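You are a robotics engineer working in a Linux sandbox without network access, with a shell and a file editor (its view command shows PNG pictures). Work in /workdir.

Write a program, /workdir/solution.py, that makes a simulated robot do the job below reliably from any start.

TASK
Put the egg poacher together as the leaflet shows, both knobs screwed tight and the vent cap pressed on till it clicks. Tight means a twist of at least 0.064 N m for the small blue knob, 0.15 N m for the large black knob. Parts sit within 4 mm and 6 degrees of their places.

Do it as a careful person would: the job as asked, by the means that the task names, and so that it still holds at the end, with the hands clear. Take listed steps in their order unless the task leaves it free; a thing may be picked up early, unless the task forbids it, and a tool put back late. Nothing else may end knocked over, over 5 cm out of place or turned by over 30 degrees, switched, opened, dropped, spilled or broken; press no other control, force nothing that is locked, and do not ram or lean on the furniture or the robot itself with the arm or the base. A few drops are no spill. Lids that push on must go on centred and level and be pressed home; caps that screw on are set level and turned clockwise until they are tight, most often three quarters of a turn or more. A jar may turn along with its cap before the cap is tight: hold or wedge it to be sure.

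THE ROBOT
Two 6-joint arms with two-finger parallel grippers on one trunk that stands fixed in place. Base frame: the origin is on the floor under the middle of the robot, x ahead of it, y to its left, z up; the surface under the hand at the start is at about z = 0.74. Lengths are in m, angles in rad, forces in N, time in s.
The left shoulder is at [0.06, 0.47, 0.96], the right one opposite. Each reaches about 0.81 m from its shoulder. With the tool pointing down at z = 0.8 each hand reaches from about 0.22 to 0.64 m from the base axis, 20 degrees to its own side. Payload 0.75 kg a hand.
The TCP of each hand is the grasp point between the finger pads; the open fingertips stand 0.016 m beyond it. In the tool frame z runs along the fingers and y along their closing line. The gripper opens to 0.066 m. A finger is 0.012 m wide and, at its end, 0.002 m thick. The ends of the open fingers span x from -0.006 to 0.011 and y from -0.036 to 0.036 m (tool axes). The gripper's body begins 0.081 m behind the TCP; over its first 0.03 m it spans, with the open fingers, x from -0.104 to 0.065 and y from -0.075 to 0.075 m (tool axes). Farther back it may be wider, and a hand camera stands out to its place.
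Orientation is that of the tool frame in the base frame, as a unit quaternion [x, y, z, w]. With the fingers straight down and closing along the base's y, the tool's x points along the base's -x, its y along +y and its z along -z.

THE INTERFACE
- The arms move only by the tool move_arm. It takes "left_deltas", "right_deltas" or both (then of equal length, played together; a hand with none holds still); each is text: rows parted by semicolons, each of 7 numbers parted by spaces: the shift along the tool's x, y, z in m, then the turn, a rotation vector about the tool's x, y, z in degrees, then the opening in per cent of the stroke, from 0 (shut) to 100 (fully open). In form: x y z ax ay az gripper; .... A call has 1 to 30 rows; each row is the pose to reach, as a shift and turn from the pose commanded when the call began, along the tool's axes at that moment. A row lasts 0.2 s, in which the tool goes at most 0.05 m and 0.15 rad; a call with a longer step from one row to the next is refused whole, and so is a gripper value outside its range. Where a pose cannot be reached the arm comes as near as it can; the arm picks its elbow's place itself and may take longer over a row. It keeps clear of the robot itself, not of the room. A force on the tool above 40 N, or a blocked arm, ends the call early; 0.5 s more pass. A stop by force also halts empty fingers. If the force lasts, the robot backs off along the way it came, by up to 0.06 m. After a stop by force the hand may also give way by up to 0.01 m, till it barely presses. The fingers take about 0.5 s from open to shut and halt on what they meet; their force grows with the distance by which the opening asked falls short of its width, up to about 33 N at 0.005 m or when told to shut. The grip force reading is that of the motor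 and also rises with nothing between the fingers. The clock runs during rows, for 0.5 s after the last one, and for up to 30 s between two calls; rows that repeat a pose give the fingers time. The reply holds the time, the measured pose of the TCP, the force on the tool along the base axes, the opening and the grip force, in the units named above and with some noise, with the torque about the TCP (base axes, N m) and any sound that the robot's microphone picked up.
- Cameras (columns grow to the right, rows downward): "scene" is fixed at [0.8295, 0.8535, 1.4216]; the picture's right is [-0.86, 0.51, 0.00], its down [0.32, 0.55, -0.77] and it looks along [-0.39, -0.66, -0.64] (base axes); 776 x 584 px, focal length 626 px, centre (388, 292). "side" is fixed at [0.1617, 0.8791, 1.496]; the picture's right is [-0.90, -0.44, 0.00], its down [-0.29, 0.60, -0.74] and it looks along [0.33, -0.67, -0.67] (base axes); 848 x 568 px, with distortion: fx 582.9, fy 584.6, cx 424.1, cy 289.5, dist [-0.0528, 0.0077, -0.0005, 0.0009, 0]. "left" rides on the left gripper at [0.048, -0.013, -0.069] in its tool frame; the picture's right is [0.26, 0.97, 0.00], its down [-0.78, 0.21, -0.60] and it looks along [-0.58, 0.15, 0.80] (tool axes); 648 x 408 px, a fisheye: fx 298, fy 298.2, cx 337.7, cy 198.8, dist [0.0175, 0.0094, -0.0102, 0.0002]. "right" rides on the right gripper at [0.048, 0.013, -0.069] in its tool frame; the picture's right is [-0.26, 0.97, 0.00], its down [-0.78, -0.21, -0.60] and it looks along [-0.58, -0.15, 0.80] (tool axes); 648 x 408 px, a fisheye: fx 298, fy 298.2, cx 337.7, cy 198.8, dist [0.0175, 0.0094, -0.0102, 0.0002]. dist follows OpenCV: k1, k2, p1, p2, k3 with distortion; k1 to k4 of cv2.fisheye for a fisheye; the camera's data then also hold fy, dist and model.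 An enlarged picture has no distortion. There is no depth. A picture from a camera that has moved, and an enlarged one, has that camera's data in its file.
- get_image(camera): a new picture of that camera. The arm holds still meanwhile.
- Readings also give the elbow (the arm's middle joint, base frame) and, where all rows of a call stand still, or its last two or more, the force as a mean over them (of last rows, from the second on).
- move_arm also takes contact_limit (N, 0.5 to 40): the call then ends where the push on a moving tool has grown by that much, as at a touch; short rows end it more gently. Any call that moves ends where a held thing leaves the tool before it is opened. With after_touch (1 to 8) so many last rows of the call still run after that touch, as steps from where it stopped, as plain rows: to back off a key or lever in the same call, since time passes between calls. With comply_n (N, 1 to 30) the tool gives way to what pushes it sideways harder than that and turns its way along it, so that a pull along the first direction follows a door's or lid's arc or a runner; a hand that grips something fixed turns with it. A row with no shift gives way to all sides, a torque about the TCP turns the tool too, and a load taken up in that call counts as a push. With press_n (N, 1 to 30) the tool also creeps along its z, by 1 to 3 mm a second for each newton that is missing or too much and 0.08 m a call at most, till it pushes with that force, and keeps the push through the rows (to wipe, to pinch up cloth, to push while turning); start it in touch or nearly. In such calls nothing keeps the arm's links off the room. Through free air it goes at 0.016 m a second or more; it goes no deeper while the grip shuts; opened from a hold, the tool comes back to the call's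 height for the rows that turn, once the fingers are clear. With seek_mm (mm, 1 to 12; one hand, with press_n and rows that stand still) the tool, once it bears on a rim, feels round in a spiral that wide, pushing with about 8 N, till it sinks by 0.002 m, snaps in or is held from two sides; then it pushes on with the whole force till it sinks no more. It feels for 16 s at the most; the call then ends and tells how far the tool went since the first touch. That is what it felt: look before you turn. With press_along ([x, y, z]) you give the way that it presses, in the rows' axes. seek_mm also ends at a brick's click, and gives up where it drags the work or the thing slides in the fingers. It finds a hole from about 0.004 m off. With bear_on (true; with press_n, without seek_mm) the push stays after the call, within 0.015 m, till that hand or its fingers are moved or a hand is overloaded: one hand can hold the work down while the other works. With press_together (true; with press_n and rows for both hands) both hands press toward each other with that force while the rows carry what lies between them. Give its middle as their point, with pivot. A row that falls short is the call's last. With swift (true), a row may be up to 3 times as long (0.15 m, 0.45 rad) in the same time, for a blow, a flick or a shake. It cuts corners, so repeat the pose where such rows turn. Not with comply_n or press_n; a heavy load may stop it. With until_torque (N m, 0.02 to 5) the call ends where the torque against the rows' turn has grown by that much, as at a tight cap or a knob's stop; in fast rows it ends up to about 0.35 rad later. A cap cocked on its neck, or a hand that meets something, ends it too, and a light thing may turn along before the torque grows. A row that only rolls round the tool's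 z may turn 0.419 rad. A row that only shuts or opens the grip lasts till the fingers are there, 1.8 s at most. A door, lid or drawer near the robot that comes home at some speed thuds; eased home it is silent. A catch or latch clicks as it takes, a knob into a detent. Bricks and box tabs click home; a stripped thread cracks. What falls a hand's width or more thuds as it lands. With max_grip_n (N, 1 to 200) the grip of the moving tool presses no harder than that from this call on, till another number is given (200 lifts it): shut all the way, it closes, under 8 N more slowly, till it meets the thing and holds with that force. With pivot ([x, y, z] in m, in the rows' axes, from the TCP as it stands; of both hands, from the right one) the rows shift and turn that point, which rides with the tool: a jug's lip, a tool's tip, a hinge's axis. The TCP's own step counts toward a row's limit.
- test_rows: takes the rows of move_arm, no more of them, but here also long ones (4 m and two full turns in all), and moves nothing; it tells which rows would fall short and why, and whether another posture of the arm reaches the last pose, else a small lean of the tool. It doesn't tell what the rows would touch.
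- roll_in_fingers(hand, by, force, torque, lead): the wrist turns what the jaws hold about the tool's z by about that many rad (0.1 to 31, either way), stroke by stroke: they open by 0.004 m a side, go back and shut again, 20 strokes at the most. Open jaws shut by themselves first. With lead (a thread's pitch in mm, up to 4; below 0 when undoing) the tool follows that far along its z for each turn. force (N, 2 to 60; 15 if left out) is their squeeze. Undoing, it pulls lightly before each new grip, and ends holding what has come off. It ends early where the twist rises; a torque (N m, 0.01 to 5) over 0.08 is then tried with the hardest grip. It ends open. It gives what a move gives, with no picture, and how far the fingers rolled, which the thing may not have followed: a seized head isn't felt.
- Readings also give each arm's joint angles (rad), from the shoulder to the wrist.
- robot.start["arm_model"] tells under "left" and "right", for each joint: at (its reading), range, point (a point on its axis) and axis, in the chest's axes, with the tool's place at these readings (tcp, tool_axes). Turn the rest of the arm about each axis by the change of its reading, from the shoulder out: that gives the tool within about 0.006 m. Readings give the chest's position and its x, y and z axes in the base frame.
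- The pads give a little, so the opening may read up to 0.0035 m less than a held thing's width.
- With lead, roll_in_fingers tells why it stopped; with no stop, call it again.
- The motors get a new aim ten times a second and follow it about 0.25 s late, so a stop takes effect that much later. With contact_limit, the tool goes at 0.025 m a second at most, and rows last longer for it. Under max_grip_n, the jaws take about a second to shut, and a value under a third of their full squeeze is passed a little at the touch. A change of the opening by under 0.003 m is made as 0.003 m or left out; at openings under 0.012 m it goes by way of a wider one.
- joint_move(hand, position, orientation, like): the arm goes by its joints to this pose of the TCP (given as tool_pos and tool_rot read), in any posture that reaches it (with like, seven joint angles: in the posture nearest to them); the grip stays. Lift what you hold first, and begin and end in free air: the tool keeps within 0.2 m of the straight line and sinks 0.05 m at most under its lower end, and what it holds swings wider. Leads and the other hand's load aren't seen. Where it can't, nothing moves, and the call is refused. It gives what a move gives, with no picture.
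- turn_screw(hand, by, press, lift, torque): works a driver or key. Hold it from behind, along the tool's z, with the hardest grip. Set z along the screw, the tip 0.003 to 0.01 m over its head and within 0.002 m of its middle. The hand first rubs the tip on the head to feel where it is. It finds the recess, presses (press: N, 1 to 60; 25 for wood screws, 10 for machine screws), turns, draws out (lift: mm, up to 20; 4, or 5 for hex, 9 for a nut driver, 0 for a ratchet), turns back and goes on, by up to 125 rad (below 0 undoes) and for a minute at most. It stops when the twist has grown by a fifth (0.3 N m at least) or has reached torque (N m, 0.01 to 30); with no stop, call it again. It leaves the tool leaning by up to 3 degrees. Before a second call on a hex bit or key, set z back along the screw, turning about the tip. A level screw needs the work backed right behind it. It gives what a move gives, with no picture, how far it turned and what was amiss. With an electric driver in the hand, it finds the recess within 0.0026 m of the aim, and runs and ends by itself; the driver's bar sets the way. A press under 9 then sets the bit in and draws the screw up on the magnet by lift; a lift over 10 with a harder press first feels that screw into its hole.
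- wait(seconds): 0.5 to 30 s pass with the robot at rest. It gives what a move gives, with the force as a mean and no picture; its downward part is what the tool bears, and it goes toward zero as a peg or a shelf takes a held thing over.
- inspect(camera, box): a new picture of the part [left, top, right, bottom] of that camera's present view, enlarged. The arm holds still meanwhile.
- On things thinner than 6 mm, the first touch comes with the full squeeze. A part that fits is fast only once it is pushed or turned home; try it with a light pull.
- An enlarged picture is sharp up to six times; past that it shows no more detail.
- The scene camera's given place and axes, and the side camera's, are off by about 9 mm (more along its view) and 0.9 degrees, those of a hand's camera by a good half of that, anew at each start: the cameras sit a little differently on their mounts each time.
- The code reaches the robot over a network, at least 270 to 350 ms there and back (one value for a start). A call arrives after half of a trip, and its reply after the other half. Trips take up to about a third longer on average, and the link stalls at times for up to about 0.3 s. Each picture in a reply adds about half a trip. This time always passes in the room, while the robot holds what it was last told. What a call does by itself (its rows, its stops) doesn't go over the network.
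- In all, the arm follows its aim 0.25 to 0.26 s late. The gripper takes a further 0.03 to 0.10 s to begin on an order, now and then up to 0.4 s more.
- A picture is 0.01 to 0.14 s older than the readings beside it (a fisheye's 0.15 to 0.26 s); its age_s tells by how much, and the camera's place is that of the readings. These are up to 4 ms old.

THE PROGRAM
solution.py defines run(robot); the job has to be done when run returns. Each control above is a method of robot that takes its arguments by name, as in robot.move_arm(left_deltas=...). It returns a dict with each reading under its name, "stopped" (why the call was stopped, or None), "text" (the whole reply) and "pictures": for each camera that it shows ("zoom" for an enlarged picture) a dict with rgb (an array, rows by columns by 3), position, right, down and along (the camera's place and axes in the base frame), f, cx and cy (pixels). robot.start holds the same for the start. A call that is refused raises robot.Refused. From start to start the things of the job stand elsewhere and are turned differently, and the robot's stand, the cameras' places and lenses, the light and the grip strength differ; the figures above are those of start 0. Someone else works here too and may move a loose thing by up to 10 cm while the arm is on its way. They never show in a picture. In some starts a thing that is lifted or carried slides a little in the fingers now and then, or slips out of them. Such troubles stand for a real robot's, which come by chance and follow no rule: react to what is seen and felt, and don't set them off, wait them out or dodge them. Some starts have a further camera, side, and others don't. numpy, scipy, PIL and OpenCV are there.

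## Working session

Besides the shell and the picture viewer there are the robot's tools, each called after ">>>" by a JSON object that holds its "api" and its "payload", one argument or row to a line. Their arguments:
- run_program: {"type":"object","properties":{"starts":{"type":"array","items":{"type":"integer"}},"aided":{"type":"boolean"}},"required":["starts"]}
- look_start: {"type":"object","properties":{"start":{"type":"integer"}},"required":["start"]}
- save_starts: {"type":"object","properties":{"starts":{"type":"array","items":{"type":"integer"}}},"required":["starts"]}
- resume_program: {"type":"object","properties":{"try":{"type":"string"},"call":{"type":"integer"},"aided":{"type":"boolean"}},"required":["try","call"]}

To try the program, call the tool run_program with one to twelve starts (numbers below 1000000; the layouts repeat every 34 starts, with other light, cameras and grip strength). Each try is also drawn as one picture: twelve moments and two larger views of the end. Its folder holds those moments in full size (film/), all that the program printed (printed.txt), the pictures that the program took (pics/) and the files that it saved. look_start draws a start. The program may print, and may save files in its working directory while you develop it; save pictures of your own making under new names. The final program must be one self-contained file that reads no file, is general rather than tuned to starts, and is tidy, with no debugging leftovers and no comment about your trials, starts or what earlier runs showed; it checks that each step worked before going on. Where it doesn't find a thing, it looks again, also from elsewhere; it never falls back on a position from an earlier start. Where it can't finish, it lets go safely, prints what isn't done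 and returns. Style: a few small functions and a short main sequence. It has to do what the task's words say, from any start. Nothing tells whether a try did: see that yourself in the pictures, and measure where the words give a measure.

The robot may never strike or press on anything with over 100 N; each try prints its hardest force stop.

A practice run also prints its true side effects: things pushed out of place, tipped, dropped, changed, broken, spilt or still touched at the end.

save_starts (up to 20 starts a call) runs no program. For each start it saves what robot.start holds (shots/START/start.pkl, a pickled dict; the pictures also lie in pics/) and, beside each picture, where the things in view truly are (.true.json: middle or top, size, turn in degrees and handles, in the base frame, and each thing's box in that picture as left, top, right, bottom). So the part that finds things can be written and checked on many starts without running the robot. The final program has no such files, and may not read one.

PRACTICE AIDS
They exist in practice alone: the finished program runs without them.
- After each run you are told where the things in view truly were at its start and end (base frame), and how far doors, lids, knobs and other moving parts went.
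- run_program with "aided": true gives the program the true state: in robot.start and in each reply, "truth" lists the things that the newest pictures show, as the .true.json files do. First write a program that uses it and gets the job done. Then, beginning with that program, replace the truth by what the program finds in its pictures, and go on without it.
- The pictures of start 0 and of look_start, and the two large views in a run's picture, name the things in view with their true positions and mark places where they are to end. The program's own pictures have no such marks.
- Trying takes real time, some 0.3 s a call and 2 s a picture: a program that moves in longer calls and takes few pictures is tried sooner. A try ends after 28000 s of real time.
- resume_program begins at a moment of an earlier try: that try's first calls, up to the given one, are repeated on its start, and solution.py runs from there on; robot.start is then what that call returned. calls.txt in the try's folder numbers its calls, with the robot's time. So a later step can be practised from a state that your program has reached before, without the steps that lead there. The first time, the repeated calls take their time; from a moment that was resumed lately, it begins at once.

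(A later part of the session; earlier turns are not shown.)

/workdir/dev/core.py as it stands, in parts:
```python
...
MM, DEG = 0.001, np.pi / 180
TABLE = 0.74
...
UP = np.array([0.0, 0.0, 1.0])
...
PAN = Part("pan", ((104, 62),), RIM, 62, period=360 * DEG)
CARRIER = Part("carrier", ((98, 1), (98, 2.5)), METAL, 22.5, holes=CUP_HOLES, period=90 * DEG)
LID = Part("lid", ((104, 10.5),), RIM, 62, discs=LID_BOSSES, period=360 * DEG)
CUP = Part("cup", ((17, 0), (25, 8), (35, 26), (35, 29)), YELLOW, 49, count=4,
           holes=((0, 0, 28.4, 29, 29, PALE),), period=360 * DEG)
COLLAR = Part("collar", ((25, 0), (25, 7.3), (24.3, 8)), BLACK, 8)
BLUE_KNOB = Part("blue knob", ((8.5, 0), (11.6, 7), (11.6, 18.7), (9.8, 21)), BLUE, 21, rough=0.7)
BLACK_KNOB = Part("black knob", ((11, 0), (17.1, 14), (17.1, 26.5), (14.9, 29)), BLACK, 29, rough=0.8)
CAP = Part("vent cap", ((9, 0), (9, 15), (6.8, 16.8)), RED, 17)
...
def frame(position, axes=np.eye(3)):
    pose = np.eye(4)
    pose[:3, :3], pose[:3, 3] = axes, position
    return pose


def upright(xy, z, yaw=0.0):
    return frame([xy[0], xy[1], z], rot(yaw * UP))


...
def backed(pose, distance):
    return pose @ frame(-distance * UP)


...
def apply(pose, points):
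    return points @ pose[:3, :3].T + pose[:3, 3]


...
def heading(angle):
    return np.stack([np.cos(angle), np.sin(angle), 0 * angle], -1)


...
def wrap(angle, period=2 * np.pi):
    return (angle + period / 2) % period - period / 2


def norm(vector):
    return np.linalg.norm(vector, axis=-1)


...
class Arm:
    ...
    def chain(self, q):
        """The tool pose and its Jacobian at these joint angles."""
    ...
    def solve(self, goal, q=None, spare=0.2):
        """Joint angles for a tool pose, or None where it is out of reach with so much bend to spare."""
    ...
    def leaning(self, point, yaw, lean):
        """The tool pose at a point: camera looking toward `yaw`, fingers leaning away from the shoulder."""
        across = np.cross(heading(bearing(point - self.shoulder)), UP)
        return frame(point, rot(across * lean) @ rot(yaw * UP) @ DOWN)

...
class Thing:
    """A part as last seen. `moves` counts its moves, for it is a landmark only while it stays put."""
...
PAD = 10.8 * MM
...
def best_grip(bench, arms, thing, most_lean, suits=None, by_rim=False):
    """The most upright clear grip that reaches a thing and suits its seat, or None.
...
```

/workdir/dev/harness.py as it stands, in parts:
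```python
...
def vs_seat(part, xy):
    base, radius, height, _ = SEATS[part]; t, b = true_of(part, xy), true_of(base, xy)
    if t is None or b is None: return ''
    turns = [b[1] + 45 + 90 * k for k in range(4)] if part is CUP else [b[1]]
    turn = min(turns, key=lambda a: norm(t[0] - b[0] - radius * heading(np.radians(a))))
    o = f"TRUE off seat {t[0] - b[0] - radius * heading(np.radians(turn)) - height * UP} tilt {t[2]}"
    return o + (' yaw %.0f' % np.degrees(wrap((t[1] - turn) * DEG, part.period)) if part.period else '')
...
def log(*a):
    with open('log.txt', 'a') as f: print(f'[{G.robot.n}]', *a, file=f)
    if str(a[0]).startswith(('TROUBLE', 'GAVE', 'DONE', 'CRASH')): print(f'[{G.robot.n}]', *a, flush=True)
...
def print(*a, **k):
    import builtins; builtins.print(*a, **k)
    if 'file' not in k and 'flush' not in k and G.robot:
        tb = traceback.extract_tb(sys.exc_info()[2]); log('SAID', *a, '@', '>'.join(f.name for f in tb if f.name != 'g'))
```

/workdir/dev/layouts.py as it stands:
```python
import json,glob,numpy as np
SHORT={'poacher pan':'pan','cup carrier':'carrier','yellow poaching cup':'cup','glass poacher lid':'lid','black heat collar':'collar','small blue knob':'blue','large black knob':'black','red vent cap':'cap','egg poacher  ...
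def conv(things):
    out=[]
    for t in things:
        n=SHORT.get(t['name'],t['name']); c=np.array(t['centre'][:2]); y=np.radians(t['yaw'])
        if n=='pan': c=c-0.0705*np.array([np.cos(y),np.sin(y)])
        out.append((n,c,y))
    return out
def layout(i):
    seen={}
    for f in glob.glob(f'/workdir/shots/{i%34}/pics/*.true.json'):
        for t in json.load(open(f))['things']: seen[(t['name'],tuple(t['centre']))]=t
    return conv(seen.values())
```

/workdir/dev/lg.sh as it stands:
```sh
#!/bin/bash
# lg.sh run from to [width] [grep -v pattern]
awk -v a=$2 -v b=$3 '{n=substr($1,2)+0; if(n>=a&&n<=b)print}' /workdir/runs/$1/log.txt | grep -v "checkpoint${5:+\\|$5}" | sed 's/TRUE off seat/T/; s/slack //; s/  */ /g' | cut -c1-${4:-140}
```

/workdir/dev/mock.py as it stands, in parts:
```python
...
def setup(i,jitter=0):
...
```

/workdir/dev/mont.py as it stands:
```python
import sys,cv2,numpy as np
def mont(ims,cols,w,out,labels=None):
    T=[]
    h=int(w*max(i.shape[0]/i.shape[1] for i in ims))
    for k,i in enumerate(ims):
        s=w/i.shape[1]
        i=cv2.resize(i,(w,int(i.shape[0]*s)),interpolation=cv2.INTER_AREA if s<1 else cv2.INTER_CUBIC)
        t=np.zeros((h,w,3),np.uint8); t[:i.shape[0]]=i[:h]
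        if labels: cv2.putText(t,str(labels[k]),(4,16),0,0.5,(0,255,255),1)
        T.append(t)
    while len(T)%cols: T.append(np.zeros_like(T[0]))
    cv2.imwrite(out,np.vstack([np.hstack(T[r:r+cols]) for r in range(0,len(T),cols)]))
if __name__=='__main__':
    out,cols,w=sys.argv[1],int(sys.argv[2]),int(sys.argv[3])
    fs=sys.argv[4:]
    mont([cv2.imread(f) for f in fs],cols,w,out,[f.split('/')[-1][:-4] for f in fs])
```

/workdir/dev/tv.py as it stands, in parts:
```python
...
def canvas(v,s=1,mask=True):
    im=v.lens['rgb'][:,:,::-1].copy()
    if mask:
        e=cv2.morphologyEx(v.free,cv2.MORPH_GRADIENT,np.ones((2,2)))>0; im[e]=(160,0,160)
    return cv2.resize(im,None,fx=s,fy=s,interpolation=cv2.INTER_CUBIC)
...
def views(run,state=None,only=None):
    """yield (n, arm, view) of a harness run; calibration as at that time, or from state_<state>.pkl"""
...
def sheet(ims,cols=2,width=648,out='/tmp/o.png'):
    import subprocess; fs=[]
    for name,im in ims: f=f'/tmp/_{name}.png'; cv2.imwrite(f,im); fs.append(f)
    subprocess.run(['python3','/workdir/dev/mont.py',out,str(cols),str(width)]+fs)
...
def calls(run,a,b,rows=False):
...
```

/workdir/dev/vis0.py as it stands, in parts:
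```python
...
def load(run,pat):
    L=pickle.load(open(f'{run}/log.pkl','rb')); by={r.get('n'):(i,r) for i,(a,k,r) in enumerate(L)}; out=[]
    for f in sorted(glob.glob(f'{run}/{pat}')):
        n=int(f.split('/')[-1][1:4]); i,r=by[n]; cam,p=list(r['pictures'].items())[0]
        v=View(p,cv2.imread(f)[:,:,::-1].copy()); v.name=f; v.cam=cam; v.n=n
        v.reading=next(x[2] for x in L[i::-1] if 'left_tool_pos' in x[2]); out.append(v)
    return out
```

View /tmp/o.png

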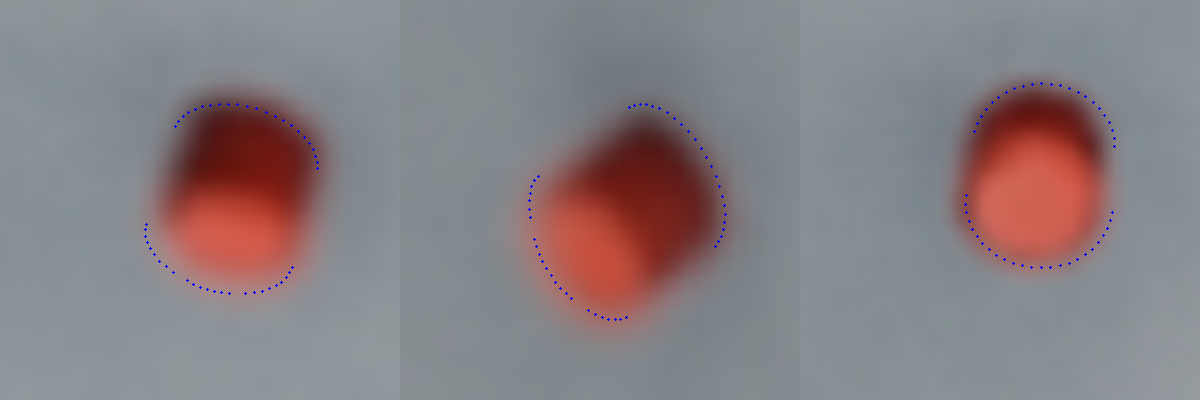

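```bash
cd /workdir; cat dev/allviews.py /tmp/sv.py; ls -la /tmp/*.pkl; ls /tmp/t*.py; cat dev/ed.py; cat dev/mockall.sh; sed -n 1,80p dev/mock.py
```

```text
# allviews.py run -> /tmp/views_<run>.pkl : every hand view with truth and load
import sys; sys.path.insert(0,'/workdir/dev')
from tv import *
out=[]; R=sys.argv[1]
for run in sorted(glob.glob(f'/workdir/runs/{R}_start*')):
    s=int(run.split('start')[-1]); L=pickle.load(open(run+'/log.pkl','rb')); loads={}; last=None
    for name,k,r in L:
        if name=='note' and 'view' in k: last=k['view']
        if name=='note' and 'load' in k: loads[last]=(k['load'],k['held'])
    for n,a,v in views(run):
        if not v.truth or (R=='020' and s==114 and n>760): continue
        if n<30:
            S=pickle.load(open(run+'/state_survey.pkl','rb')); d=[x for x in S['arms'] if x['name']==a.name][0]; a.error,a.error_spread=d['error'],d['error_spread']; a.place_view(v)
        out.append(dict(run=R,s=s,n=n,arm=a.name,things={k:truth_of(v,k) for k in P},tilt={k:[x['tilt'] for x in v.truth for m,c,y in conv([x]) if m==k] for k in P},load=loads.get(n),tool=v.tool,camera=v.camera,spread=v.spread,white=a.white,opening=v.opening,lens={k:x for k,x in v.lens.items() if k!='rgb'},free=np.packbits(v.free)))
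pickle.dump(out,open(f'/tmp/views_{R}.pkl','wb')); print(len(out))
import sys; sys.path.insert(0,'/workdir/dev')
from cache17 import *
for run in sys.argv[1:]:
    V=[v for v in records(run,only=range(0,30))]
    parts=[part for part in LARGE + SMALL for _ in range(part.count)]
    s=int(run.split('start')[-1]); S=pickle.load(open(f'{run}/state_survey.pkl','rb'))
    V=[v for n,a,v in views(run,state='survey',only=range(0,30))]
    T=identify(V,parts); tr=layout(s); o=[]
    for t in T:
        n,c,y=min((x for x in tr if x[0]==KEY[t.part]),key=lambda x:norm(x[1]-t.xy))
        o.append('%s %.0f%s'%(n,1000*norm(c-t.xy),'/%.0f(%.2f)'%(np.degrees(wrap(t.yaw-y,t.part.period)),t.votes.max()) if t.part.period else ''))
    print(s,len(T),' '.join(sorted(o)),flush=True)
-rw-r--r-- 1 agent agent   486030 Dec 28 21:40 /tmp/h2.pkl
-rw-r--r-- 1 agent agent   970697 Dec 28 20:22 /tmp/hv.pkl
-rw-r--r-- 1 agent agent  1632683 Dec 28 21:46 /tmp/l2.pkl
-rw-r--r-- 1 agent agent  2376081 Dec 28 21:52 /tmp/lidset.pkl
-rw-r--r-- 1 agent agent  8908109 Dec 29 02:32 /tmp/lidviews.pkl
-rw-r--r-- 1 agent agent  2647125 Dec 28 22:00 /tmp/moves.pkl
-rw-r--r-- 1 agent agent 18518510 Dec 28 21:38 /tmp/panset.pkl
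-rw-r--r-- 1 agent agent 11398233 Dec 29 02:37 /tmp/panviews.pkl
-rw-r--r-- 1 agent agent   533906 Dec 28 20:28 /tmp/play.pkl
-rw-r--r-- 1 agent agent   645031 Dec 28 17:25 /tmp/s1.pkl
-rw-r--r-- 1 agent agent   643628 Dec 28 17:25 /tmp/s2.pkl
-rw-r--r-- 1 agent agent 13562089 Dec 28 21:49 /tmp/smallset.pkl
-rw-r--r-- 1 agent agent 61087543 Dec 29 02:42 /tmp/views_020.pkl
/tmp/t1.py
/tmp/t10.py
/tmp/t11.py
/tmp/t12.py
/tmp/t13.py
/tmp/t14.py
/tmp/t15.py
/tmp/t16.py
/tmp/t2.py
/tmp/t3.py
/tmp/t4.py
/tmp/t5.py
/tmp/t6.py
/tmp/t7.py
/tmp/t8.py
/tmp/t9.py
/tmp/tab.py
/tmp/tab2.py
/tmp/tab3.py
def sub(f,a,b,n=1):
    f='/workdir/'+f; s=open(f).read(); assert s.count(a)>=1,(f,a[:80]); assert n==0 or s.count(a)==1,('many',f,a[:80]); open(f,'w').write(s.replace(a,b))
def between(f,start,end,new):
    """replace from start (inclusive) to end (exclusive)"""
    f='/workdir/'+f; s=open(f).read(); assert s.count(start)==1,(f,start,s.count(start)); i=s.index(start); j=len(s) if end is None else s.index(end,i+1); open(f,'w').write(s[:i]+new+s[j:])
cd /workdir; export OMP_NUM_THREADS=1; a=${1:-0}
timeout 400 python3 dev/mock.py $(seq $((a+17)) $((a+33))) > /tmp/m2.txt 2>&1 &
timeout 400 python3 dev/mock.py $(seq $a $((a+16))) > /tmp/m1.txt 2>&1; wait; cat /tmp/m1.txt /tmp/m2.txt | sed 's/>l:cup(1) //g; s/ looks//' | cut -c1-${2:-300}
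"""Kinematic dry run of the planning on all layouts: python3 dev/mock.py [starts]"""
import sys,time,traceback; sys.path.insert(0,'/workdir/dev')
import core; from tv import *; import plot
N={v:k for k,v in P.items()}
class W: pass
def setup(i,jitter=0):
    b=Bench(Fake(i%34)); rng=np.random.default_rng(i); W.rows=0; W.calls=0; W.looks=0; W.log=[]; W.b=b; W.minclear=(1,'')
    b.things=[Thing(P[n],upright(c,TABLE,y)) for n,c,y in layout(i) if n in P]
    for part in LARGE+SMALL:
        if not any(t.part is part for t in b.things): b.things.append(Thing(part,upright((.3,-.6+.06*SMALL.index(part)),TABLE)))
    for k in range(jitter):
        t=b.things[rng.integers(len(b.things))]
        for _ in range(50):
            old=t.pose; t.pose=upright(t.xy+heading(rng.uniform(0,7))[:2]*rng.uniform(.03,.1),TABLE,t.yaw)
            if gap(t.footprint,b.footprints(t))>.005 and t.xy[0]-t.part.radius>.2 and t.xy[0]+t.part.radius<(.72 if t.xy[1]>-.1 else .8) and min(norm(t.xy-a.shoulder[:2]) for a in b.arms)<max(.68,min(norm(old[:2,3]-a.shoulder[:2]) for a in b.arms)): break
            t.pose=old
    g=np.stack(np.meshgrid(*(np.arange(*s,.01) for s in AREA.T),indexing='ij'),-1).reshape(-1,2); ys=np.vstack([t.footprint for t in b.things])
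    b.places=g; b.room=np.minimum.reduce([g[:,0]-.195,.72-g[:,0]+.08*(g[:,1]<-.15),(ys[:,1]+ys[:,2]).max()+.03-g[:,1],g[:,1]-(ys[:,1]-ys[:,2]).min()+.05])
    for a in b.arms: a.reading={'stopped':None,'text':'',a.name+'_opening':STROKE}; a.q=a.command=a.solve(overlook(a,*PARKING)); a.turned=0
    return b
def send(self,commands,opening=None,**o):
    assert len(commands)<=30; W.rows+=len(commands); W.calls+=1; self.asked=self.asked if opening is None else opening
    P_=[self.chain(c)[0] for c in [self.command]+list(commands)]
    for a,b in zip(P_,P_[1:]):
        t=twist_between(a,b); assert norm(t[:3])<.15 and norm(t[3:])<.45,t
        if self.load and self.load.part not in TWISTS and (norm(t[:3])>.048 or norm(t[3:])>.145): W.log.append('SWIFT%.3f/%.2f'%(norm(t[:3]),norm(t[3:])))
    for c in commands:
        T=self.chain(c)[0]
        if self.load and (o.get('swift') or 0): W.log.append('SWIFT')
        if self.load and self.asked==0 and self.load.part is not PAN:
            pose=T@self.held
            for t in W.b.things:
                if t is not self.load and not t.fitted:
                    for x,y,r,top in t.footprint:
                        d=max(norm(pose[:2,3]-[x,y])-r-self.load.part.radius,pose[2,3]-top)
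                        if d<W.minclear[0]: W.minclear=(d,f'{self.load.part.name} vs {t.part.name}')
    self.q=self.command=commands[-1].copy(); self.sag=np.zeros(6)
    self.reading={'stopped':None,'text':'click',self.name+'_opening':max(self.asked,GRIPS[self.load.part][1]*MM if self.load else 0)}
    if self.asked==0 and not self.load and W.b.things[-1].part is VENT: self.heard='snap'
    if 'until_torque' in o:
        self.turned+=1
        if self.turned%10 in(9,0): self.reading['stopped']='torque'
Arm.holding=lambda s,q:q; Arm.play=lambda s,q:np.zeros(6); Arm.send=send; Arm.bear=lambda s,n:s.send([s.command]*2); Thing.vote=lambda *a:None; core.close_on=lambda a,p:a.grip(0)
class V:
    def hide_part(s,*a): pass
def look(s): W.looks+=1; return V()
Arm.look=look; 
def _sight(b,a,t,v,slack,least=0):
    if not t.fitted and slack>.004:
        v=View.__new__(View); v.lens=a.robot.start['pictures'][a.name]; v.camera=a.camera(a.q)[0]
        u=v.pixels(apply(t.pose,t.part.radius*heading(YAWS)+t.part.waist*UP)); s=((u[:,1]>4)&(u[:,1]<404)&(u[:,0]>4)&(u[:,0]<644)).mean()
        if s<(.9 if t.part in SMALL else .55): W.log.append('EDGE:%s%.2f/%d'%(N[t.part],s,slack*1000))
    return True
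core.sight=_sight; core.measure_load=lambda a,v:v
_pd=core.put_down
def pd(b,a):
    t=a.load; o=t.xy; lean=np.degrees(np.arccos(-a.tool[2,2])); _pd(b,a); W.log.append('%s:%s(%d)%dcm'%(a.name[0],'rim' if t.part is CUP and a.held[2,3]<.045 else N[t.part],lean,100*norm(t.xy-o)))
core.put_down=pd
_of=core.offer
def of(b,a):
    l0=np.degrees(np.arccos(min(1,-a.tool[2,2]))); s=_of(b,a); lean=np.degrees(np.arccos(min(1,-a.tool[2,2])))
    if max(l0,lean)>4 or (a.name=='right')!=(a.load.part in(LID,COLLAR,BLACK_KNOB,CAP)): W.log.append('>%s:%s(%d/%d)'%(a.name[0],N[a.load.part],l0,lean))
    return s
core.offer=of
def pr(*a):
    tb=traceback.extract_tb(sys.exc_info()[2]); W.log.append('['+a[0][17:]+' @'+'>'.join(f.name for f in tb[1:])+']')
core.print=pr
if __name__=='__main__':
    ims=[]
    for i in map(int,sys.argv[1:]) if sys.argv[1:] else range(34):
        b=setup(i,0 if i<34 else 3); t0=time.time(); im=plot.base(str(i))
        for t in b.things: plot.draw(im,N[t.part],t.xy,t.yaw,1)
        try:
            persist(b,b[PAN],bring_pan)
            for t in b.things: plot.draw(im,N[t.part],t.xy,t.yaw)
            W.log.append('|')
            for t in in_order(b,SEATS): assemble(b,t)
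        except Failure as e: W.log.append('FAIL '+str(e))
        except Exception as e: pr(' '*17+repr(e)[:80])
        print(i,' '.join(W.log),'| %ds %d looks cpu %.0f clear %.0f %s'%(W.rows*.2+W.calls*.85,W.looks,time.time()-t0,W.minclear[0]*1000,W.minclear[1]),flush=True); ims.append(im)
```

```bash
cd /workdir; export OMP_NUM_THREADS=1; python3 dev/allviews.py 021; bash dev/lg.sh 021_start140 425 575 150 | grep -v "  bear" | head -70
```

```text
1515
[425] sight l cup 3 True m 0.84 s 0.92 err [ 6.6 -2.5 0. ] yaw -1 votes 0.42
[425] sight l pan 3 True m 0.85 s 0.42 err [ 6.5 -2.2 0.7] yaw 6 votes 0.02
[425] sight l carrier 2 True m 0.65 s 0.29 err [ 6.6 -3. -0.3] yaw -1 votes 0.44
[425] INSTALLED cup T [ 0.3 -0.3 0.2] tilt 0 yaw 0 t 818
[427] sight l cup 30 True m 0.83 s 0.83 err [ 7.1 -1.3 1.2] yaw -0 votes 1.00
[429] sight l cup 5 True m 0.85 s 0.58 err [ 7.1 -1.5 1.3] yaw -0 votes 1.19
[431] sight l cup 2 True m 0.75 s 0.43 err [ 7.4 -2.4 1.3] yaw -0 TILT 2 votes 1.50
[437] SAID Trying again, as the cup is not in the hand. @ persist>install>fetch>pick>close_on>check_grip
[437] FELL cup [704. 406.9 740. ] err [-37. -2.1 0.5] yaw -1
[438] bear 2 err [-47.5 2.9 -37.6] yaw -1
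[439] released err [-45.7 4.6 -36.9] yaw -1
[442] sight l cup 130 True m 0.74 s 1.00 err [ 6.9 -1.2 0.8] yaw -1 votes 0.35
[444] sight l cup 130 False m 0.96 s 0.13 err [ 6.9 -1.2 0.8] yaw -1 votes 0.35
[446] sight l cup 130 False m 0.60 s 0.28 err [ 6.9 -1.2 0.8] yaw -1 votes 0.35
[448] sight l pan 6 True m 0.78 s 0.68 err [ 6.7 -1.8 0.1] yaw -1 votes 0.56
[450] sight l cup 30 True m 0.83 s 0.79 err [ 7. -1.5 1.4] yaw -2 votes 0.58
[452] sight l cup 5 True m 0.86 s 0.86 err [ 6.6 -1.4 1.3] yaw -1 votes 0.76
[454] sight l cup 2 True m 0.88 s 0.74 err [ 7. -1.5 1.6] yaw -2 votes 0.83
[461] load l cup open 2.6 m 0.73/0.73/0.86/0.86 s 0.54 change [ 0.3 -1. -0. 0.9 2. -0.1] err [11.4 2.7 1.9] yaw -1 TILT 16
[461] PICKED left cup lean 24
[465] load l cup open 2.6 m 0.75/0.75/0.76/0.76 s 0.54 change [-0. 0.2 0.2 -0.1 -0.1 -0. ] err [ 7.1 -3.6 0.7] yaw -1 TILT 4
[465] sight l pan 3 False m 0.97 s 0.12 err [ 6.7 -1.8 0.1] yaw -1 votes 0.56
[465] sight l carrier 2 False m 0.81 s 0.03 err [ 6.7 -2.6 -0.3] yaw -1 votes 0.44
[470] load l cup open 2.6 m 0.84/0.84/0.85/0.85 s 0.54 change [-0. -0. 0.1 0. -0. 0. ] err [ 6.8 -2.1 0.1] yaw -1
[470] sight l pan 3 False m 0.97 s 0.13 err [ 6.7 -1.8 0.1] yaw -1 votes 0.56
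[470] sight l carrier 2 False m 0.77 s 0.06 err [ 7.7 -2.6 -0.3] yaw -1 votes 0.44
[474] SAID Trying again, as the carrier doesn't show. @ persist>install>set_in>offer>offer
[478] load l cup open 2.6 m 0.94/0.94/0.94/0.94 s 0.54 change [ 0. -0. 0. 0. 0. 0.] err [ 7.9 -1.8 1.6] yaw -1
[482] descended err [7.4 0. 1.1] yaw -0
[483] bear 2 err [7.5 0.1 0.9] yaw -0
[484] released err [ 7.9 -0. 2. ] yaw -0
[488] sight l cup 130 True m 0.82 s 1.00 err [ 7.9 -0.5 1.4] yaw -2 votes 0.49
[490] sight l cup 130 True m 0.86 s 1.00 err [ 7.5 -0.9 1.3] yaw -0 votes 0.70
[492] sight l cup 130 True m 0.82 s 1.00 err [ 8.1 -0.3 1.1] yaw -1 votes 1.64
[494] sight l pan 6 True m 0.78 s 0.69 err [ 6.9 -1.8 0.3] yaw -1 votes 1.05
[496] sight l cup 30 True m 0.82 s 1.00 err [ 8. -0.5 0.9] yaw -1 votes 1.93
[498] sight l cup 5 True m 0.85 s 0.99 err [ 8.2 -0.6 1. ] yaw -1 votes 2.36
[500] sight l cup 2 True m 0.86 s 0.80 err [ 8.3 -0.8 1.3] yaw -1 votes 2.78
[508] load l cup open 2.6 m 0.88/0.89/0.90/0.90 s 0.54 change [-0.1 -0.1 0.2 0. -0. 0. ] err [ 8.2 -1.1 0.8] yaw -1
[508] PICKED left cup lean 0
[511] load l cup open 2.6 m 0.75/0.76/0.80/0.80 s 0.54 change [-0.1 0.1 0. -0.1 -0.1 0. ] err [ 7.4 -2.7 0.4] yaw -1 TILT 6
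[511] sight l pan 3 False m 0.76 s 0.09 err [ 6.9 -1.8 0.3] yaw -1 votes 1.05
[511] sight l carrier 2 False m 0.42 s 0.13 err [ 7.9 -2.6 -0.3] yaw -1 votes 0.58
[516] load l cup open 2.6 m 0.74/0.75/0.77/0.78 s 0.54 change [-0. 0.1 0.2 -0.1 -0. 0. ] err [ 7.3 -3.5 -0.1] yaw -1 TILT 7
[516] sight l pan 3 False m 0.78 s 0.10 err [ 6.9 -1.8 0.3] yaw -1 votes 1.05
[516] sight l carrier 2 False m 0.68 s 0.12 err [ 7.9 -2.6 -0.3] yaw -2 votes 0.77
[517] SAID Trying again, as the carrier doesn't show. @ persist>install>set_in>offer>offer
[520] load l cup open 2.6 m 0.87/0.87/0.88/0.88 s 0.54 change [ 0. -0. 0. -0.1 0. -0. ] err [ 8. -0.6 0.1] yaw -0
[524] descended err [ 7.6 -1.3 -0.1] yaw -1
[525] bear 2 err [ 8. -1.2 0.1] yaw -0
[526] released err [ 7.2 -1.7 1. ] yaw -1
[530] sight l cup 130 True m 0.84 s 1.00 err [ 7.1 -0.9 1.2] yaw -2 votes 0.48
[532] sight l cup 130 True m 0.85 s 1.00 err [ 7.1 -1.3 1. ] yaw -1 votes 0.82
[534] sight l cup 130 True m 0.80 s 1.00 err [ 7.3 -0.9 1.1] yaw -1 votes 1.69
[536] sight l pan 6 True m 0.80 s 0.68 err [ 6.6 -1.7 0.3] yaw -1 votes 1.54
[538] sight l cup 30 True m 0.85 s 1.00 err [ 7.3 -0.8 1.2] yaw -1 votes 1.93
[540] sight l cup 5 True m 0.84 s 0.97 err [ 7.5 -1.1 1.2] yaw -1 votes 2.42
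[542] sight l cup 2 True m 0.84 s 0.80 err [ 7.4 -0.9 1.2] yaw -1 votes 2.86
[547] load l cup open 2.6 m 0.83/0.83/0.86/0.88 s 0.53 change [-0.2 0.3 0.1 0.1 0.1 0.1] err [ 7.8 -0.6 0.2] yaw -1
[547] PICKED left cup lean 0
[550] load l cup open 2.6 m 0.77/0.78/0.79/0.78 s 0.53 change [-0.1 -0. 0.4 0.2 0. 0. ] err [ 7.9 -3.6 0. ] yaw -1 TILT 7
[550] sight l pan 3 False m 0.77 s 0.11 err [ 6.6 -1.7 0.3] yaw -1 votes 1.54
[550] sight l carrier 2 True m 0.55 s 0.23 err [ 7.1 -0.1 -0.1] yaw -1 votes 1.10
[555] load l cup open 2.6 m 0.78/0.78/0.79/0.79 s 0.53 change [ 0. 0.1 0.1 0. -0. -0. ] err [ 6.2 -1.4 -0.5] yaw -0 TILT 3
[555] sight l pan 3 False m 0.90 s 0.07 err [ 6.6 -1.7 0.3] yaw -1 votes 1.54
[555] sight l carrier 2 True m 0.33 s 0.16 err [ 6.8 0.1 -0. ] yaw -1 votes 1.54
[559] OFFERED cup believed [-1.5 0.6 24.7] T [-2.3 2.3 25.2] tilt 3 yaw -1
[565] descended bel [ 0.9 -2.1 7.8] T [-0.3 -0.7 8.2] tilt 4 yaw 0 F [ 4. -7. 0.] op 2.6
[566] bear 4 bel [-0.3 -0.3 1.7] T [-0.4 1.6 2.2] tilt 3 yaw 1 F [-4. 8. 4.] op 2.6
[567] bear 4 bel [-0.1 -0.6 -0.4] T [-0.4 1.6 1.2] tilt 1 yaw 1 F [-2. 3. 6.] op 3.0
```

```bash
cd /workdir; export OMP_NUM_THREADS=1; python3 - <<'E'
import sys; sys.path.insert(0,'/workdir/dev')
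from tv import *
calls('021_start140',426,441)
ims=[(str(n),canvas(v)) for n,a,v in views('/workdir/runs/021_start140',None,[431,465,470,511])]
sheet(ims)
from layouts import SHORT as LONG
L=pickle.load(open('/workdir/runs/021_start140/log.pkl','rb'))
for name,k,rep in L:
    if 426<=rep.get('n',0)<=440:
        print(rep['n'],[(t['centre'],t['yaw'],t['tilt']) for t in rep.get('truth') or [] if LONG.get(t['name'])=='cup' and t['centre'][0]>.5], rep.get('left_opening'))
E
```

```text
426 l 14 rows to [-413.9  155.    41.8] [  10.   -2. -117.] 100 pos [649.  387.7 170.3] q 0.14 0.87 0.69 -0.01 1.44 2.52 F [ 9 -2  2]  swift
428 l 6 rows to [ 0.2 15.4 92.5] [-3. -3.  1.] 100 pos [651.9 376.4  85.4] q 0.16 1.03 0.68 -0.01 1.36 2.53 F [-14   3   0]  swift
430 l 2 rows to [-4.7 -4.1 24.3] [-0. -1. -0.] 36 pos [654.  376.8  62.6] q 0.16 1.09 0.62 -0.01 1.38 2.53 F [-16   3   3]  
432 l 4 rows to [ 5.5 -7.  10.3] [ 1.  1. -0.] 36 pos [664.8 376.4  60.3] q 0.16 1.14 0.54 -0.01 1.38 2.53 F [-16   2   7]  
433 l 4 rows to [ 0.8 -2.1 11.5] [1. 1. 0.] 36 pos [671.2 376.2  57.7] q 0.16 1.13 0.56 -0.01 1.33 2.52 F [-2 -3 18]  
434 l 4 rows to [ 0.8 -1.4  1.9] [ 0.  1. -1.] 36 pos [673.2 376.1  57.2] q 0.15 1.13 0.58 -0.01 1.30 2.53 F [ 0 -3 20]  
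435 l 4 rows to [ 0.  -0.5  1.6] [0. 0. 1.] 36 pos [674.2 376.3  57.3] q 0.15 1.13 0.58 -0.01 1.30 2.52 F [-10  -1  16]  
436 l 4 rows to [-0.2  0.1  3. ] [ 0.  0. -1.] 36 pos [675.  375.8  56.7] q 0.15 1.12 0.59 -0.01 1.28 2.52 F [-15  -1  17]  
437 l 1 rows to [0. 0. 0.] [0. 0. 0.] 0 pos [670.2 383.8  35.3] q 0.14 1.15 0.61 -0.02 1.27 2.53 F [-1  0  2]  
438 l 2 rows to [-13.8   4.8  21.1] [-1. -2. -0.] 0 pos [661.9 388.4  15.6] q 0.14 1.17 0.63 -0.02 1.26 2.53 F [ 4 -2  6]  
439 l 1 rows to [0. 0. 0.] [0. 0. 0.] 17 pos [663.3 390.   16.1] q 0.14 1.17 0.63 -0.02 1.26 2.53 F [13 -1  2]  
440 l 6 rows to [ -10.6   -1.6 -171.9] [-1. -1. -1.] 17 pos [639.7 398.  162.5] q 0.13 0.98 0.50 -0.02 1.64 2.52 F [-4  1 -4]  
441 l 15 rows to [-22.2  -3.9  69.1] [ -9.   3. 140.] 100 pos [629.8 416.7 115.6] q 0.10 1.04 0.54 -0.01 1.64 0.04 F [1 0 3]  swift
426 [([0.697, 0.396, 0.764], -136.0, 0), ([0.643, 0.122, 0.764], 157.0, 0)] 0.066
427 [([0.697, 0.396, 0.764], -136.0, 0), ([0.643, 0.122, 0.764], 157.0, 0)] None
428 [([0.697, 0.396, 0.764], -136.0, 0), ([0.643, 0.122, 0.764], 157.0, 0)] 0.066
429 [([0.697, 0.396, 0.764], -136.0, 0), ([0.643, 0.122, 0.764], 157.0, 0)] None
430 [([0.7, 0.397, 0.765], -136.0, 2), ([0.643, 0.122, 0.764], 157.0, 0)] 0.0244
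431 [([0.7, 0.397, 0.765], -136.0, 2), ([0.643, 0.122, 0.764], 157.0, 0)] None
432 [([0.711, 0.397, 0.765], -136.0, 3), ([0.643, 0.122, 0.764], 157.0, 0)] 0.0241
433 [([0.717, 0.397, 0.764], -136.0, 3), ([0.643, 0.122, 0.764], 157.0, 0)] 0.0238
434 [([0.719, 0.397, 0.764], -135.0, 3), ([0.643, 0.122, 0.764], 157.0, 0)] 0.0238
435 [([0.721, 0.397, 0.764], -136.0, 4), ([0.643, 0.122, 0.764], 157.0, 0)] 0.0238
436 [([0.722, 0.397, 0.764], -135.0, 5), ([0.643, 0.122, 0.764], 157.0, 0)] 0.0238
437 [([0.741, 0.409, 0.764], -134.0, 0), ([0.643, 0.122, 0.764], 157.0, 0)] 0.0
438 [([0.741, 0.409, 0.764], -134.0, 0), ([0.643, 0.122, 0.764], 157.0, 0)] 0.0
439 [([0.741, 0.409, 0.764], -134.0, 0), ([0.643, 0.122, 0.764], 157.0, 0)] 0.0106
440 [([0.741, 0.409, 0.764], -134.0, 0), ([0.643, 0.122, 0.764], 157.0, 0)] 0.0109
```

View /tmp/o.png

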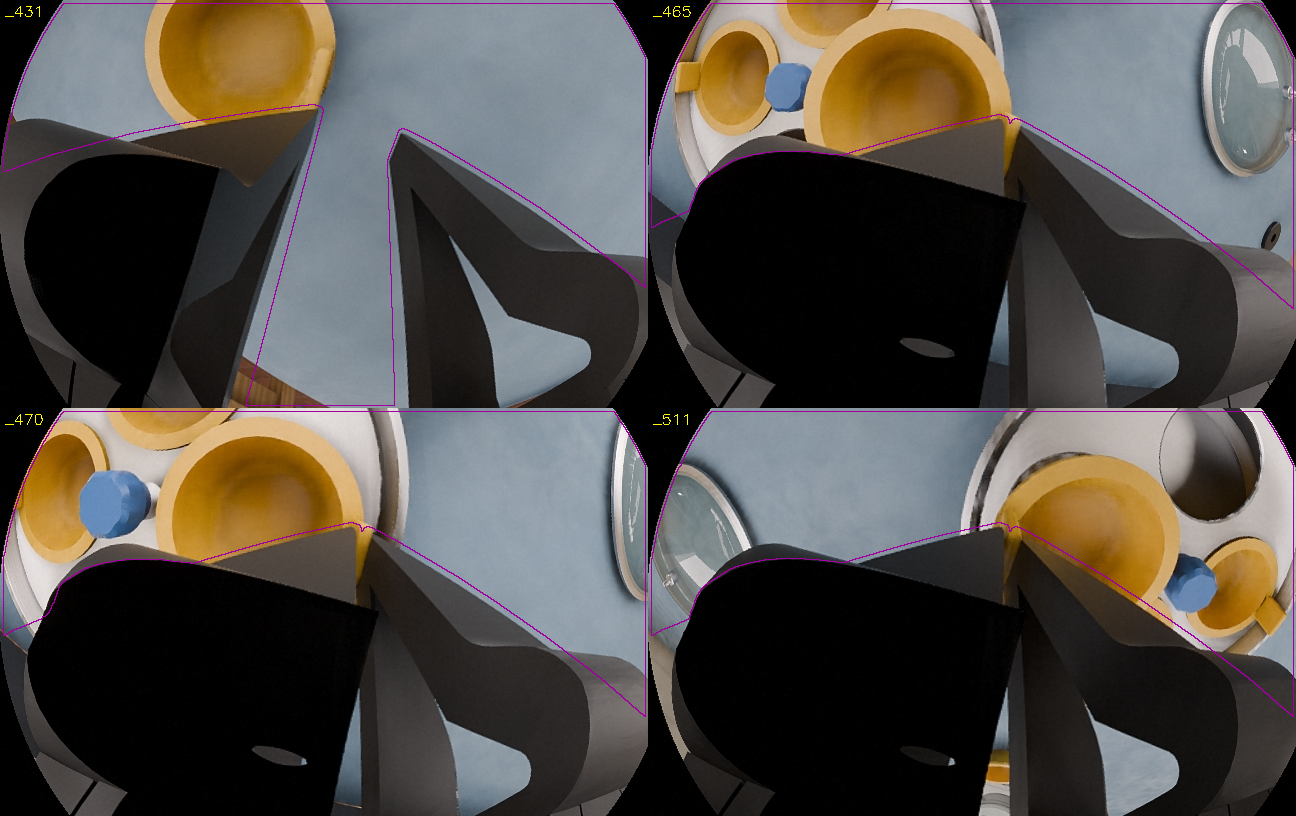

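```bash
cd /workdir; export OMP_NUM_THREADS=1; grep -h "CAUGHT\|MISSED" runs/02[01]*/log.txt runs/019*/log.txt | grep "op [23][0-9]" | sed 's/TRUE off seat/T/; s/  */ /g; s/ F \[.*op/ op/' | cut -c1-100 | awk '{printf "%s\n",$0}' | sed 's/^\[[0-9]*\] //; s/ bel \[[^]]* \([^ ]*\) *\]/ z\1/' | paste - - | cut -c1-170; python3 - <<'E'
import sys; sys.path.insert(0,'/workdir/dev')
from tv import *
from layouts import SHORT as LONG
S=np.array([[.06,.47],[.06,-.47]])
d=lambda xy:norm(S-xy).min()
D={}
for i in range(34):
    for n,c,y in layout(i): D.setdefault(n,[]).append(d(c))
for n in D: print(n,(np.sort(D[n])[-8:]*1000).round())
for run in sorted(glob.glob('/workdir/runs/0[12]*_start*')):
    try: L=pickle.load(open(run+'/log.pkl','rb'))
    except Exception: continue
    last=None
    for name,k,rep in L:
        if not rep.get('truth') or not isinstance(rep['truth'],list) or name!='move_arm': continue
        now=[(n,c,y) for n,c,y in conv(rep['truth'])]
        if last is not None and min(rep['left_opening'],rep['right_opening'])>.06 and lo>.06:
            for n,c,y in now:
                o=[x for x in last if x[0]==n and all(norm(x[1]-z[1])>.015 for z in now if z[0]==n)]
                if o and all(norm(c-x[1])>.015 for x in last if x[0]==n):
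                    o=min(o,key=lambda x:norm(x[1]-c))
                    if norm(o[1]-c)<.13: print(run[-12:],rep['n'],n,(o[1]*1000).round(),'->',(c*1000).round(),'by %.0f turn %.0f reach %.0f -> %.0f'%(1000*norm(c-o[1]),np.degrees(wrap(y-o[2])),1000*d(o[1]),1000*d(c)))
        last=now; lo=min(rep['left_opening'],rep['right_opening'])
E
```

```text
CAUGHT [-2.5 0.9] z4.6 T [0. 0. 6.2] tilt 0 op 22.3	CAUGHT [-1.5 1. ] z1.5 T [0. 0. 5.5] tilt 0 op 34.3
CAUGHT [ 1.3 -0. ] z5.8 T [0. 0. 6.2] tilt 0 op 22.6	CAUGHT [-0.6 0.3] z3.3 T [0. 0. 5.5] tilt 0 op 34.0
CAUGHT [0.4 0.3] z5.4 T [0. 0. 6.2] tilt 0 op 22.4	MISSED [-9.6 1.8] z0.8 T [-14. -9. 3.5] tilt 43 op 34.0
MISSED [-7.4 2.3] z5.7 T [-9. -4. 5.5] tilt 41 op 34.0	CAUGHT [ 0.1 -1.1] z4.2 T [0. 0. 6.2] tilt 0 op 22.4
CAUGHT [-0.5 -0.4] z4.5 T [0. 0. 5.5] tilt 0 op 34.2	CAUGHT [ 1.1 -0.4] z5.4 T [0. 0. 6.2] tilt 0 op 21.8
CAUGHT [0.9 0.5] z4.6 T [0. 0. 5.5] tilt 0 op 34.2	CAUGHT [-1.9 0.6] z4.5 T [0. 0. 6.2] tilt 0 op 22.4
CAUGHT [-0.5 -0.4] z5.1 T [0. 0. 6.2] tilt 0 op 22.4	CAUGHT [-0.3 -0.5] z3.1 T [0. 0. 5.5] tilt 0 op 34.2
CAUGHT [-0.7 -1.2] z4.6 T [0. 0. 6.2] tilt 0 op 22.5	CAUGHT [-0.2 -0.8] z4.1 T [0. 0. 5.5] tilt 0 op 34.3
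CAUGHT [-0.7 -1. ] z5.2 T [0. 0. 6.2] tilt 0 op 22.3	CAUGHT [-1. -2.4] z3.6 T [0. 0. 5.5] tilt 0 op 34.2
CAUGHT [-0.7 0.7] z5.4 T [0. 0. 6.2] tilt 0 op 22.4	CAUGHT [-1.2 -1.6] z3.5 T [0. 0. 5.5] tilt 0 op 34.2
CAUGHT [-0.7 -0.1] z5.3 T [0. 0. 6.2] tilt 0 op 22.4	CAUGHT [0.2 1. ] z3.6 T [0. 0. 5.5] tilt 0 op 34.0
CAUGHT [-1.4 -0.1] z5.2 T [0. 0. 6.2] tilt 0 op 22.4	CAUGHT [ 0.5 -0.3] z4.4 T [0. 0. 5.5] tilt 0 op 34.2
CAUGHT [ 0.4 -0.1] z5.4 T [0. 0. 6.2] tilt 0 op 22.0	CAUGHT [ 1.1 -0. ] z5.5 T [0. 0. 6.2] tilt 0 op 22.3
CAUGHT [-0. 0.2] z3.1 T [0. 0. 5.5] tilt 0 op 34.0	CAUGHT [0.1 1.6] z5.1 T [0. 0. 6.2] tilt 0 op 22.6
CAUGHT [1. 0.1] z2.4 T [0. 0. 5.5] tilt 0 op 34.2	CAUGHT [1.8 0.4] z5.7 T [ 2. -2. 7.2] tilt 7 op 22.4
CAUGHT [0.8 0.7] z2.9 T [0. 0. 5.5] tilt 0 op 34.1	CAUGHT [-0.9 0.2] z4.9 T [0. 0. 6.2] tilt 0 op 22.4
CAUGHT [-1.6 4.1] z7.3 T [-2. 3. 8.5] tilt 2 op 34.3	CAUGHT [-0.3 2.1] z4.2 T [0. 0. 6.2] tilt 0 op 22.6
CAUGHT [0.2 0.5] z2.5 T [0. 0. 5.5] tilt 0 op 34.4	CAUGHT [-2.1 -1.3] z4.4 T [0. 0. 6.2] tilt 0 op 22.4
CAUGHT [-0.3 -0.8] z T [0. 0. 5.5] tilt 0 op 34.2	
pan [643. 643. 643. 643. 647. 648. 648. 660.]
carrier [561. 564. 565. 571. 583. 587. 636. 648.]
cup [726. 728. 733. 736. 736. 737. 741. 741.]
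lid [567. 568. 571. 580. 585. 589. 599. 637.]
collar [530. 532. 536. 541. 579. 592. 607. 696.]
blue [504. 507. 510. 518. 529. 621. 635. 659.]
black [569. 604. 605. 606. 658. 658. 683. 703.]
cap [634. 634. 637. 654. 663. 687. 696. 701.]
leaflet [753.]
s/019_start0 78 collar [ 298. -385.] -> [ 319. -336.] by 53 turn 0 reach 253 -> 292
s/019_start0 80 collar [ 319. -336.] -> [ 329. -312.] by 26 turn 0 reach 292 -> 312
s/019_start0 161 black [208. -26.] -> [196.  -8.] by 22 turn -86 reach 468 -> 482
s/019_start1 172 cup [477. 523.] -> [432. 565.] by 62 turn -1 reach 420 -> 384
/019_start21 149 black [ 704. -697.] -> [ 758. -709.] by 55 turn 2 reach 683 -> 738
/019_start23 54 cup [285. -22.] -> [232.  31.] by 75 turn 0 reach 501 -> 471
020_start114 360 lid [ 574. -256.] -> [ 635. -238.] by 64 turn 2 reach 557 -> 620
020_start114 362 lid [ 635. -238.] -> [ 655. -232.] by 21 turn 0 reach 620 -> 641
020_start119 33 blue [284. 153.] -> [309. 159.] by 26 turn 3 reach 388 -> 398
020_start119 35 blue [309. 159.] -> [356. 172.] by 49 turn 6 reach 398 -> 420
020_start128 291 cup [490. 304.] -> [461. 254.] by 58 turn 1 reach 461 -> 455
020_start132 32 blue [315. -75.] -> [366. -85.] by 52 turn -2 reach 470 -> 492
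020_start132 34 blue [366. -85.] -> [389. -89.] by 23 turn 0 reach 492 -> 503
021_start147 339 cup [686. 118.] -> [718.  68.] by 59 turn 0 reach 718 -> 771
021_start155 85 cap [ 442. -422.] -> [ 370. -394.] by 77 turn -84 reach 385 -> 319
021_start169 198 blue [311. 186.] -> [326. 114.] by 74 turn 0 reach 379 -> 444
021_start169 200 blue [326. 114.] -> [330.  96.] by 18 turn 1 reach 444 -> 461
```

```bash
cd /workdir; export OMP_NUM_THREADS=1; cat > /tmp/a.py <<'E'
import sys; sys.path.insert(0,'/workdir/dev')
import core; from mock import *
b=setup(11); a=b.left
print(a.limits.T, a.pivots*1000)
for lean in (32,44,56,64,72):
  o=[]
  for spare in (.2,.1,0):
    for z in (.02,.05):
      best=0
      for r in np.arange(.6,.85,.002):
        p=np.r_[a.shoulder[:2]+r*heading(-.5)[:2],TABLE+z]
        t=a.leaning(p,-.5+np.pi/2,lean*DEG)@frame([0,0,-PAD])
        q=a.solve(t,spare=spare)
        if q is not None: best=r,q
      o.append('%.0f'%(best[0]*1000))
  print(lean,o,best[1]*57.3,norm(backed(a.chain(best[1])[0],.2)[:3,3]-a.shoulder))
for part in (CUP,CAP,BLACK_KNOB,BLUE_KNOB,COLLAR,LID,CARRIER):
  o=[]
  for yaw in ((0,45,90,135,154,180) if part is CUP else (0,)):
    best=0
    for r in np.arange(.66,.8,.004):
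        t=Thing(part,upright(a.shoulder[:2]+r*heading(-.55)[:2],TABLE,-.55+yaw*DEG)); b.things=[t,Thing(PAN,upright((.3,-.3),TABLE))]
        if best_grip(b,[a],t,32) or best_grip(b,[a],t,56,by_rim=part is CUP): best=r
    o.append(round(best*1000))
  print(part.name,o)
E
python3 /tmp/a.py
```

```text
[[-3.1 -1.8  0.  -3.1 -1.8 -3.1]
 [ 3.1  1.2  3.1  3.1  2.2  3.1]] [[  59.8  470.2  911.8]
 [  59.8  470.2  959.9]
 [ 117.4  522.3 1255.7]
 [ 261.9  653.  1210.6]
 [ 334.1  718.4 1188. ]
 [ 331.1  715.8 1083.3]]
32 ['702', '708', '702', '708', '702', '708'] [28.6 68.  31.4  0.1 48.7 89.9] 0.5963517497859289
44 ['728', '736', '728', '736', '728', '736'] [28.6 67.6 37.4  0.1 31.  89.9] 0.58984881201178Traceback (most recent call last):
  File "/tmp/a.py", line 15, in <module>
    o.append('%.0f'%(best[0]*1000))
                     ~~~~^^^
TypeError: 'int' object is not subscriptable
```

```bash
cd /workdir; export OMP_NUM_THREADS=1; sed -i "s/best=0\$/best=(0,np.zeros(6))/; s/o.append(round(best\*1000))/o.append(best)/" /tmp/a.py; python3 /tmp/a.py; python3 - <<'E'
import sys; sys.path.insert(0,'/workdir/dev')
import core; from mock import *
b=setup(11); a=b.left
np.set_printoptions(precision=3); print(a.limits[1])
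for q1 in (a.limits[1,1]-.03,a.limits[1,1]):
 for q4 in (0,.15,.3):
  for z in (.023,.042):
   best=None
   for q2 in np.arange(.1,1.2,.002):
    T=a.chain(np.array([0,q1,q2,0,q4,1.57]))[0]; p=apply(T,PAD*UP)
    if abs(p[2]-TABLE-z)<.001: best=(q2,norm(p[:2]-a.shoulder[:2]),np.degrees(np.arccos(-T[2,2])))
   print(round(q1,2),q4,z,np.array(best))
E
```

```text
[[-3.1 -1.8  0.  -3.1 -1.8 -3.1]
 [ 3.1  1.2  3.1  3.1  2.2  3.1]] [[  59.8  470.2  911.8]
 [  59.8  470.2  959.9]
 [ 117.4  522.3 1255.7]
 [ 261.9  653.  1210.6]
 [ 334.1  718.4 1188. ]
 [ 331.1  715.8 1083.3]]
32 ['702', '708', '702', '708', '702', '708'] [28.6 68.  31.4  0.1 48.7 89.9] 0.5963517497859289
44 ['728', '736', '728', '736', '728', '736'] [28.6 67.6 37.4  0.1 31.  89.9] 0.58984881201178
56 ['0', '754', '740', '754', '740', '754'] [28.6 67.9 43.6  0.3 12.5 89.7] 0.5815683417999905
64 ['0', '0', '0', '0', '0', '0'] [0. 0. 0. 0. 0. 0.] 0.6026720283512885
72 ['0', '0', '0', '0', '0', '0'] [0. 0. 0. 0. 0. 0.] 0.6026720283512885
cup [np.float64(0.7640000000000001), np.float64(0.7640000000000001), np.float64(0.7640000000000001), np.float64(0.7640000000000001), np.float64(0.7600000000000001), np.float64(0.7360000000000001)]
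vent cap [np.float64(0.7280000000000001)]
black knob [np.float64(0.7320000000000001)]
blue knob [np.float64(0.7320000000000001)]
collar [np.float64(0.7280000000000001)]
lid [np.float64(0.7480000000000001)]
carrier [np.float64(0.7280000000000001)]
[-1.815  1.222]
1.19 0 0.023 [ 0.898  0.744 60.269]
1.19 0 0.042 [ 0.856  0.754 62.675]
1.19 0.15 0.023 [ 0.838  0.742 55.112]
1.19 0.15 0.042 [ 0.796  0.753 57.519]
1.19 0.3 0.023 [ 0.78   0.738 49.841]
1.19 0.3 0.042 [ 0.738  0.748 52.248]
1.22 0 0.023 [ 0.848  0.751 61.415]
1.22 0 0.042 [ 0.806  0.76  63.821]
1.22 0.15 0.023 [ 0.788  0.749 56.258]
1.22 0.15 0.042 [ 0.746  0.759 58.665]
1.22 0.3 0.023 [ 0.73   0.744 50.987]
1.22 0.3 0.042 [ 0.688  0.754 53.393]
```

```bash
cd /workdir; bash dev/lg.sh 021_start155 30 135 210 "  bear\|  sight" | sed 's/array(//g; s/, *\([0-9]\)/,\1/g' | head -50
```

```text
[42] load r vent cap open 16.5 m 0.78/0.78/0.81/0.83 s 0.67 change [ 0.1 -0.2 -0.2 -0.1 -0. -0. ] err [-4. 4.5 -0.4]
[42] PICKED right vent cap lean 0
[44] ! heard: thud
[45] DROPPED on purpose
[45] FELL vent cap [ 443.9 -415.3 740. ] err [0.9 6.7 0.5]
[47] released err [ -0.2 6.6 141. ]
[54] POSTURE vent cap True tilt 0 head 133 middle [ 438.8 -418.3 746.5] TRUE [([ 443., -422.,748.]),0)]
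[54] TROUBLE? step on vent cap true tilt 0
[65] load r vent cap open 16.5 m 0.79/0.79/0.80/0.72 s 0.54 change [ 0.1 -0.2 0.3 -0. 0. -0.1] err [-3.6 4.4 16.8]
[65] PICKED right vent cap lean 38
[68] load r vent cap open 16.5 m 0.57/0.56/0.59/0.62 s 0.54 change [-0.1 -0. -0.2 -0. -0. -0. ] err [-3.6 11.9 10.1] TILT 83
[72] descended err [-2.7 12.3 10. ] TILT 83
[74] released err [-1.5 10.6 8. ] TILT 90
[75] SET ASIDE vent cap [ 441.3 -410.7] err [-0.7 11.3 -0.5] TILT 90
[82] POSTURE vent cap True tilt 90 head 86 middle [ 437.8 -418.3 748.1] TRUE [([ 442., -422.,749.]),90)]
[82] TROUBLE? step on vent cap true tilt 90
[87] SAID test: the vent cap is not as it was @ tumble_test><lambda>>turn_wrong_way>set_aside>pick>must_see
[94] POSTURE vent cap True tilt 90 head -179 middle [ 363. -390.6 747.2] TRUE [([ 368., -394.,749.]),90)]
[94] TROUBLE? step on vent cap true tilt 90
[101] POSTURE vent cap True tilt 90 head 180 middle [ 363.3 -390.6 747.4] TRUE [([ 368., -394.,749.]),90)]
[101] SAID test: no grip reaches the vent cap @ tumble_test><lambda>>recover>set_aside>pick
[108] POSTURE vent cap True tilt 90 head 180 middle [ 363.3 -390.7 747.5] TRUE [([ 368., -394.,749.]),90)]
[108] DONE vent cap err [3.8 3.3 7. ] TILT 90
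[108] TROUBLE? step on blue knob true tilt 0
[121] load l blue knob open 22.5 m 0.45/0.45/0.48/0.60 s 0.69 change [ 0.4 0.1 0.2 0. -0. 0. ] err [ 4.8 -0.2 0.3]
[121] PICKED left blue knob lean 1
[123] ! heard: thud
[124] DROPPED on purpose
[124] FELL blue knob [279.4 48.2 740. ] err [ 5.4 -0.8 0.5]
[126] released err [ 4.7 -0.6 141. ]
[133] POSTURE blue knob True tilt 0 head 50 middle [278.3 48.7 749.3] TRUE [([274.,49.,750.]),0)]
[133] TROUBLE? step on blue knob true tilt 0
```

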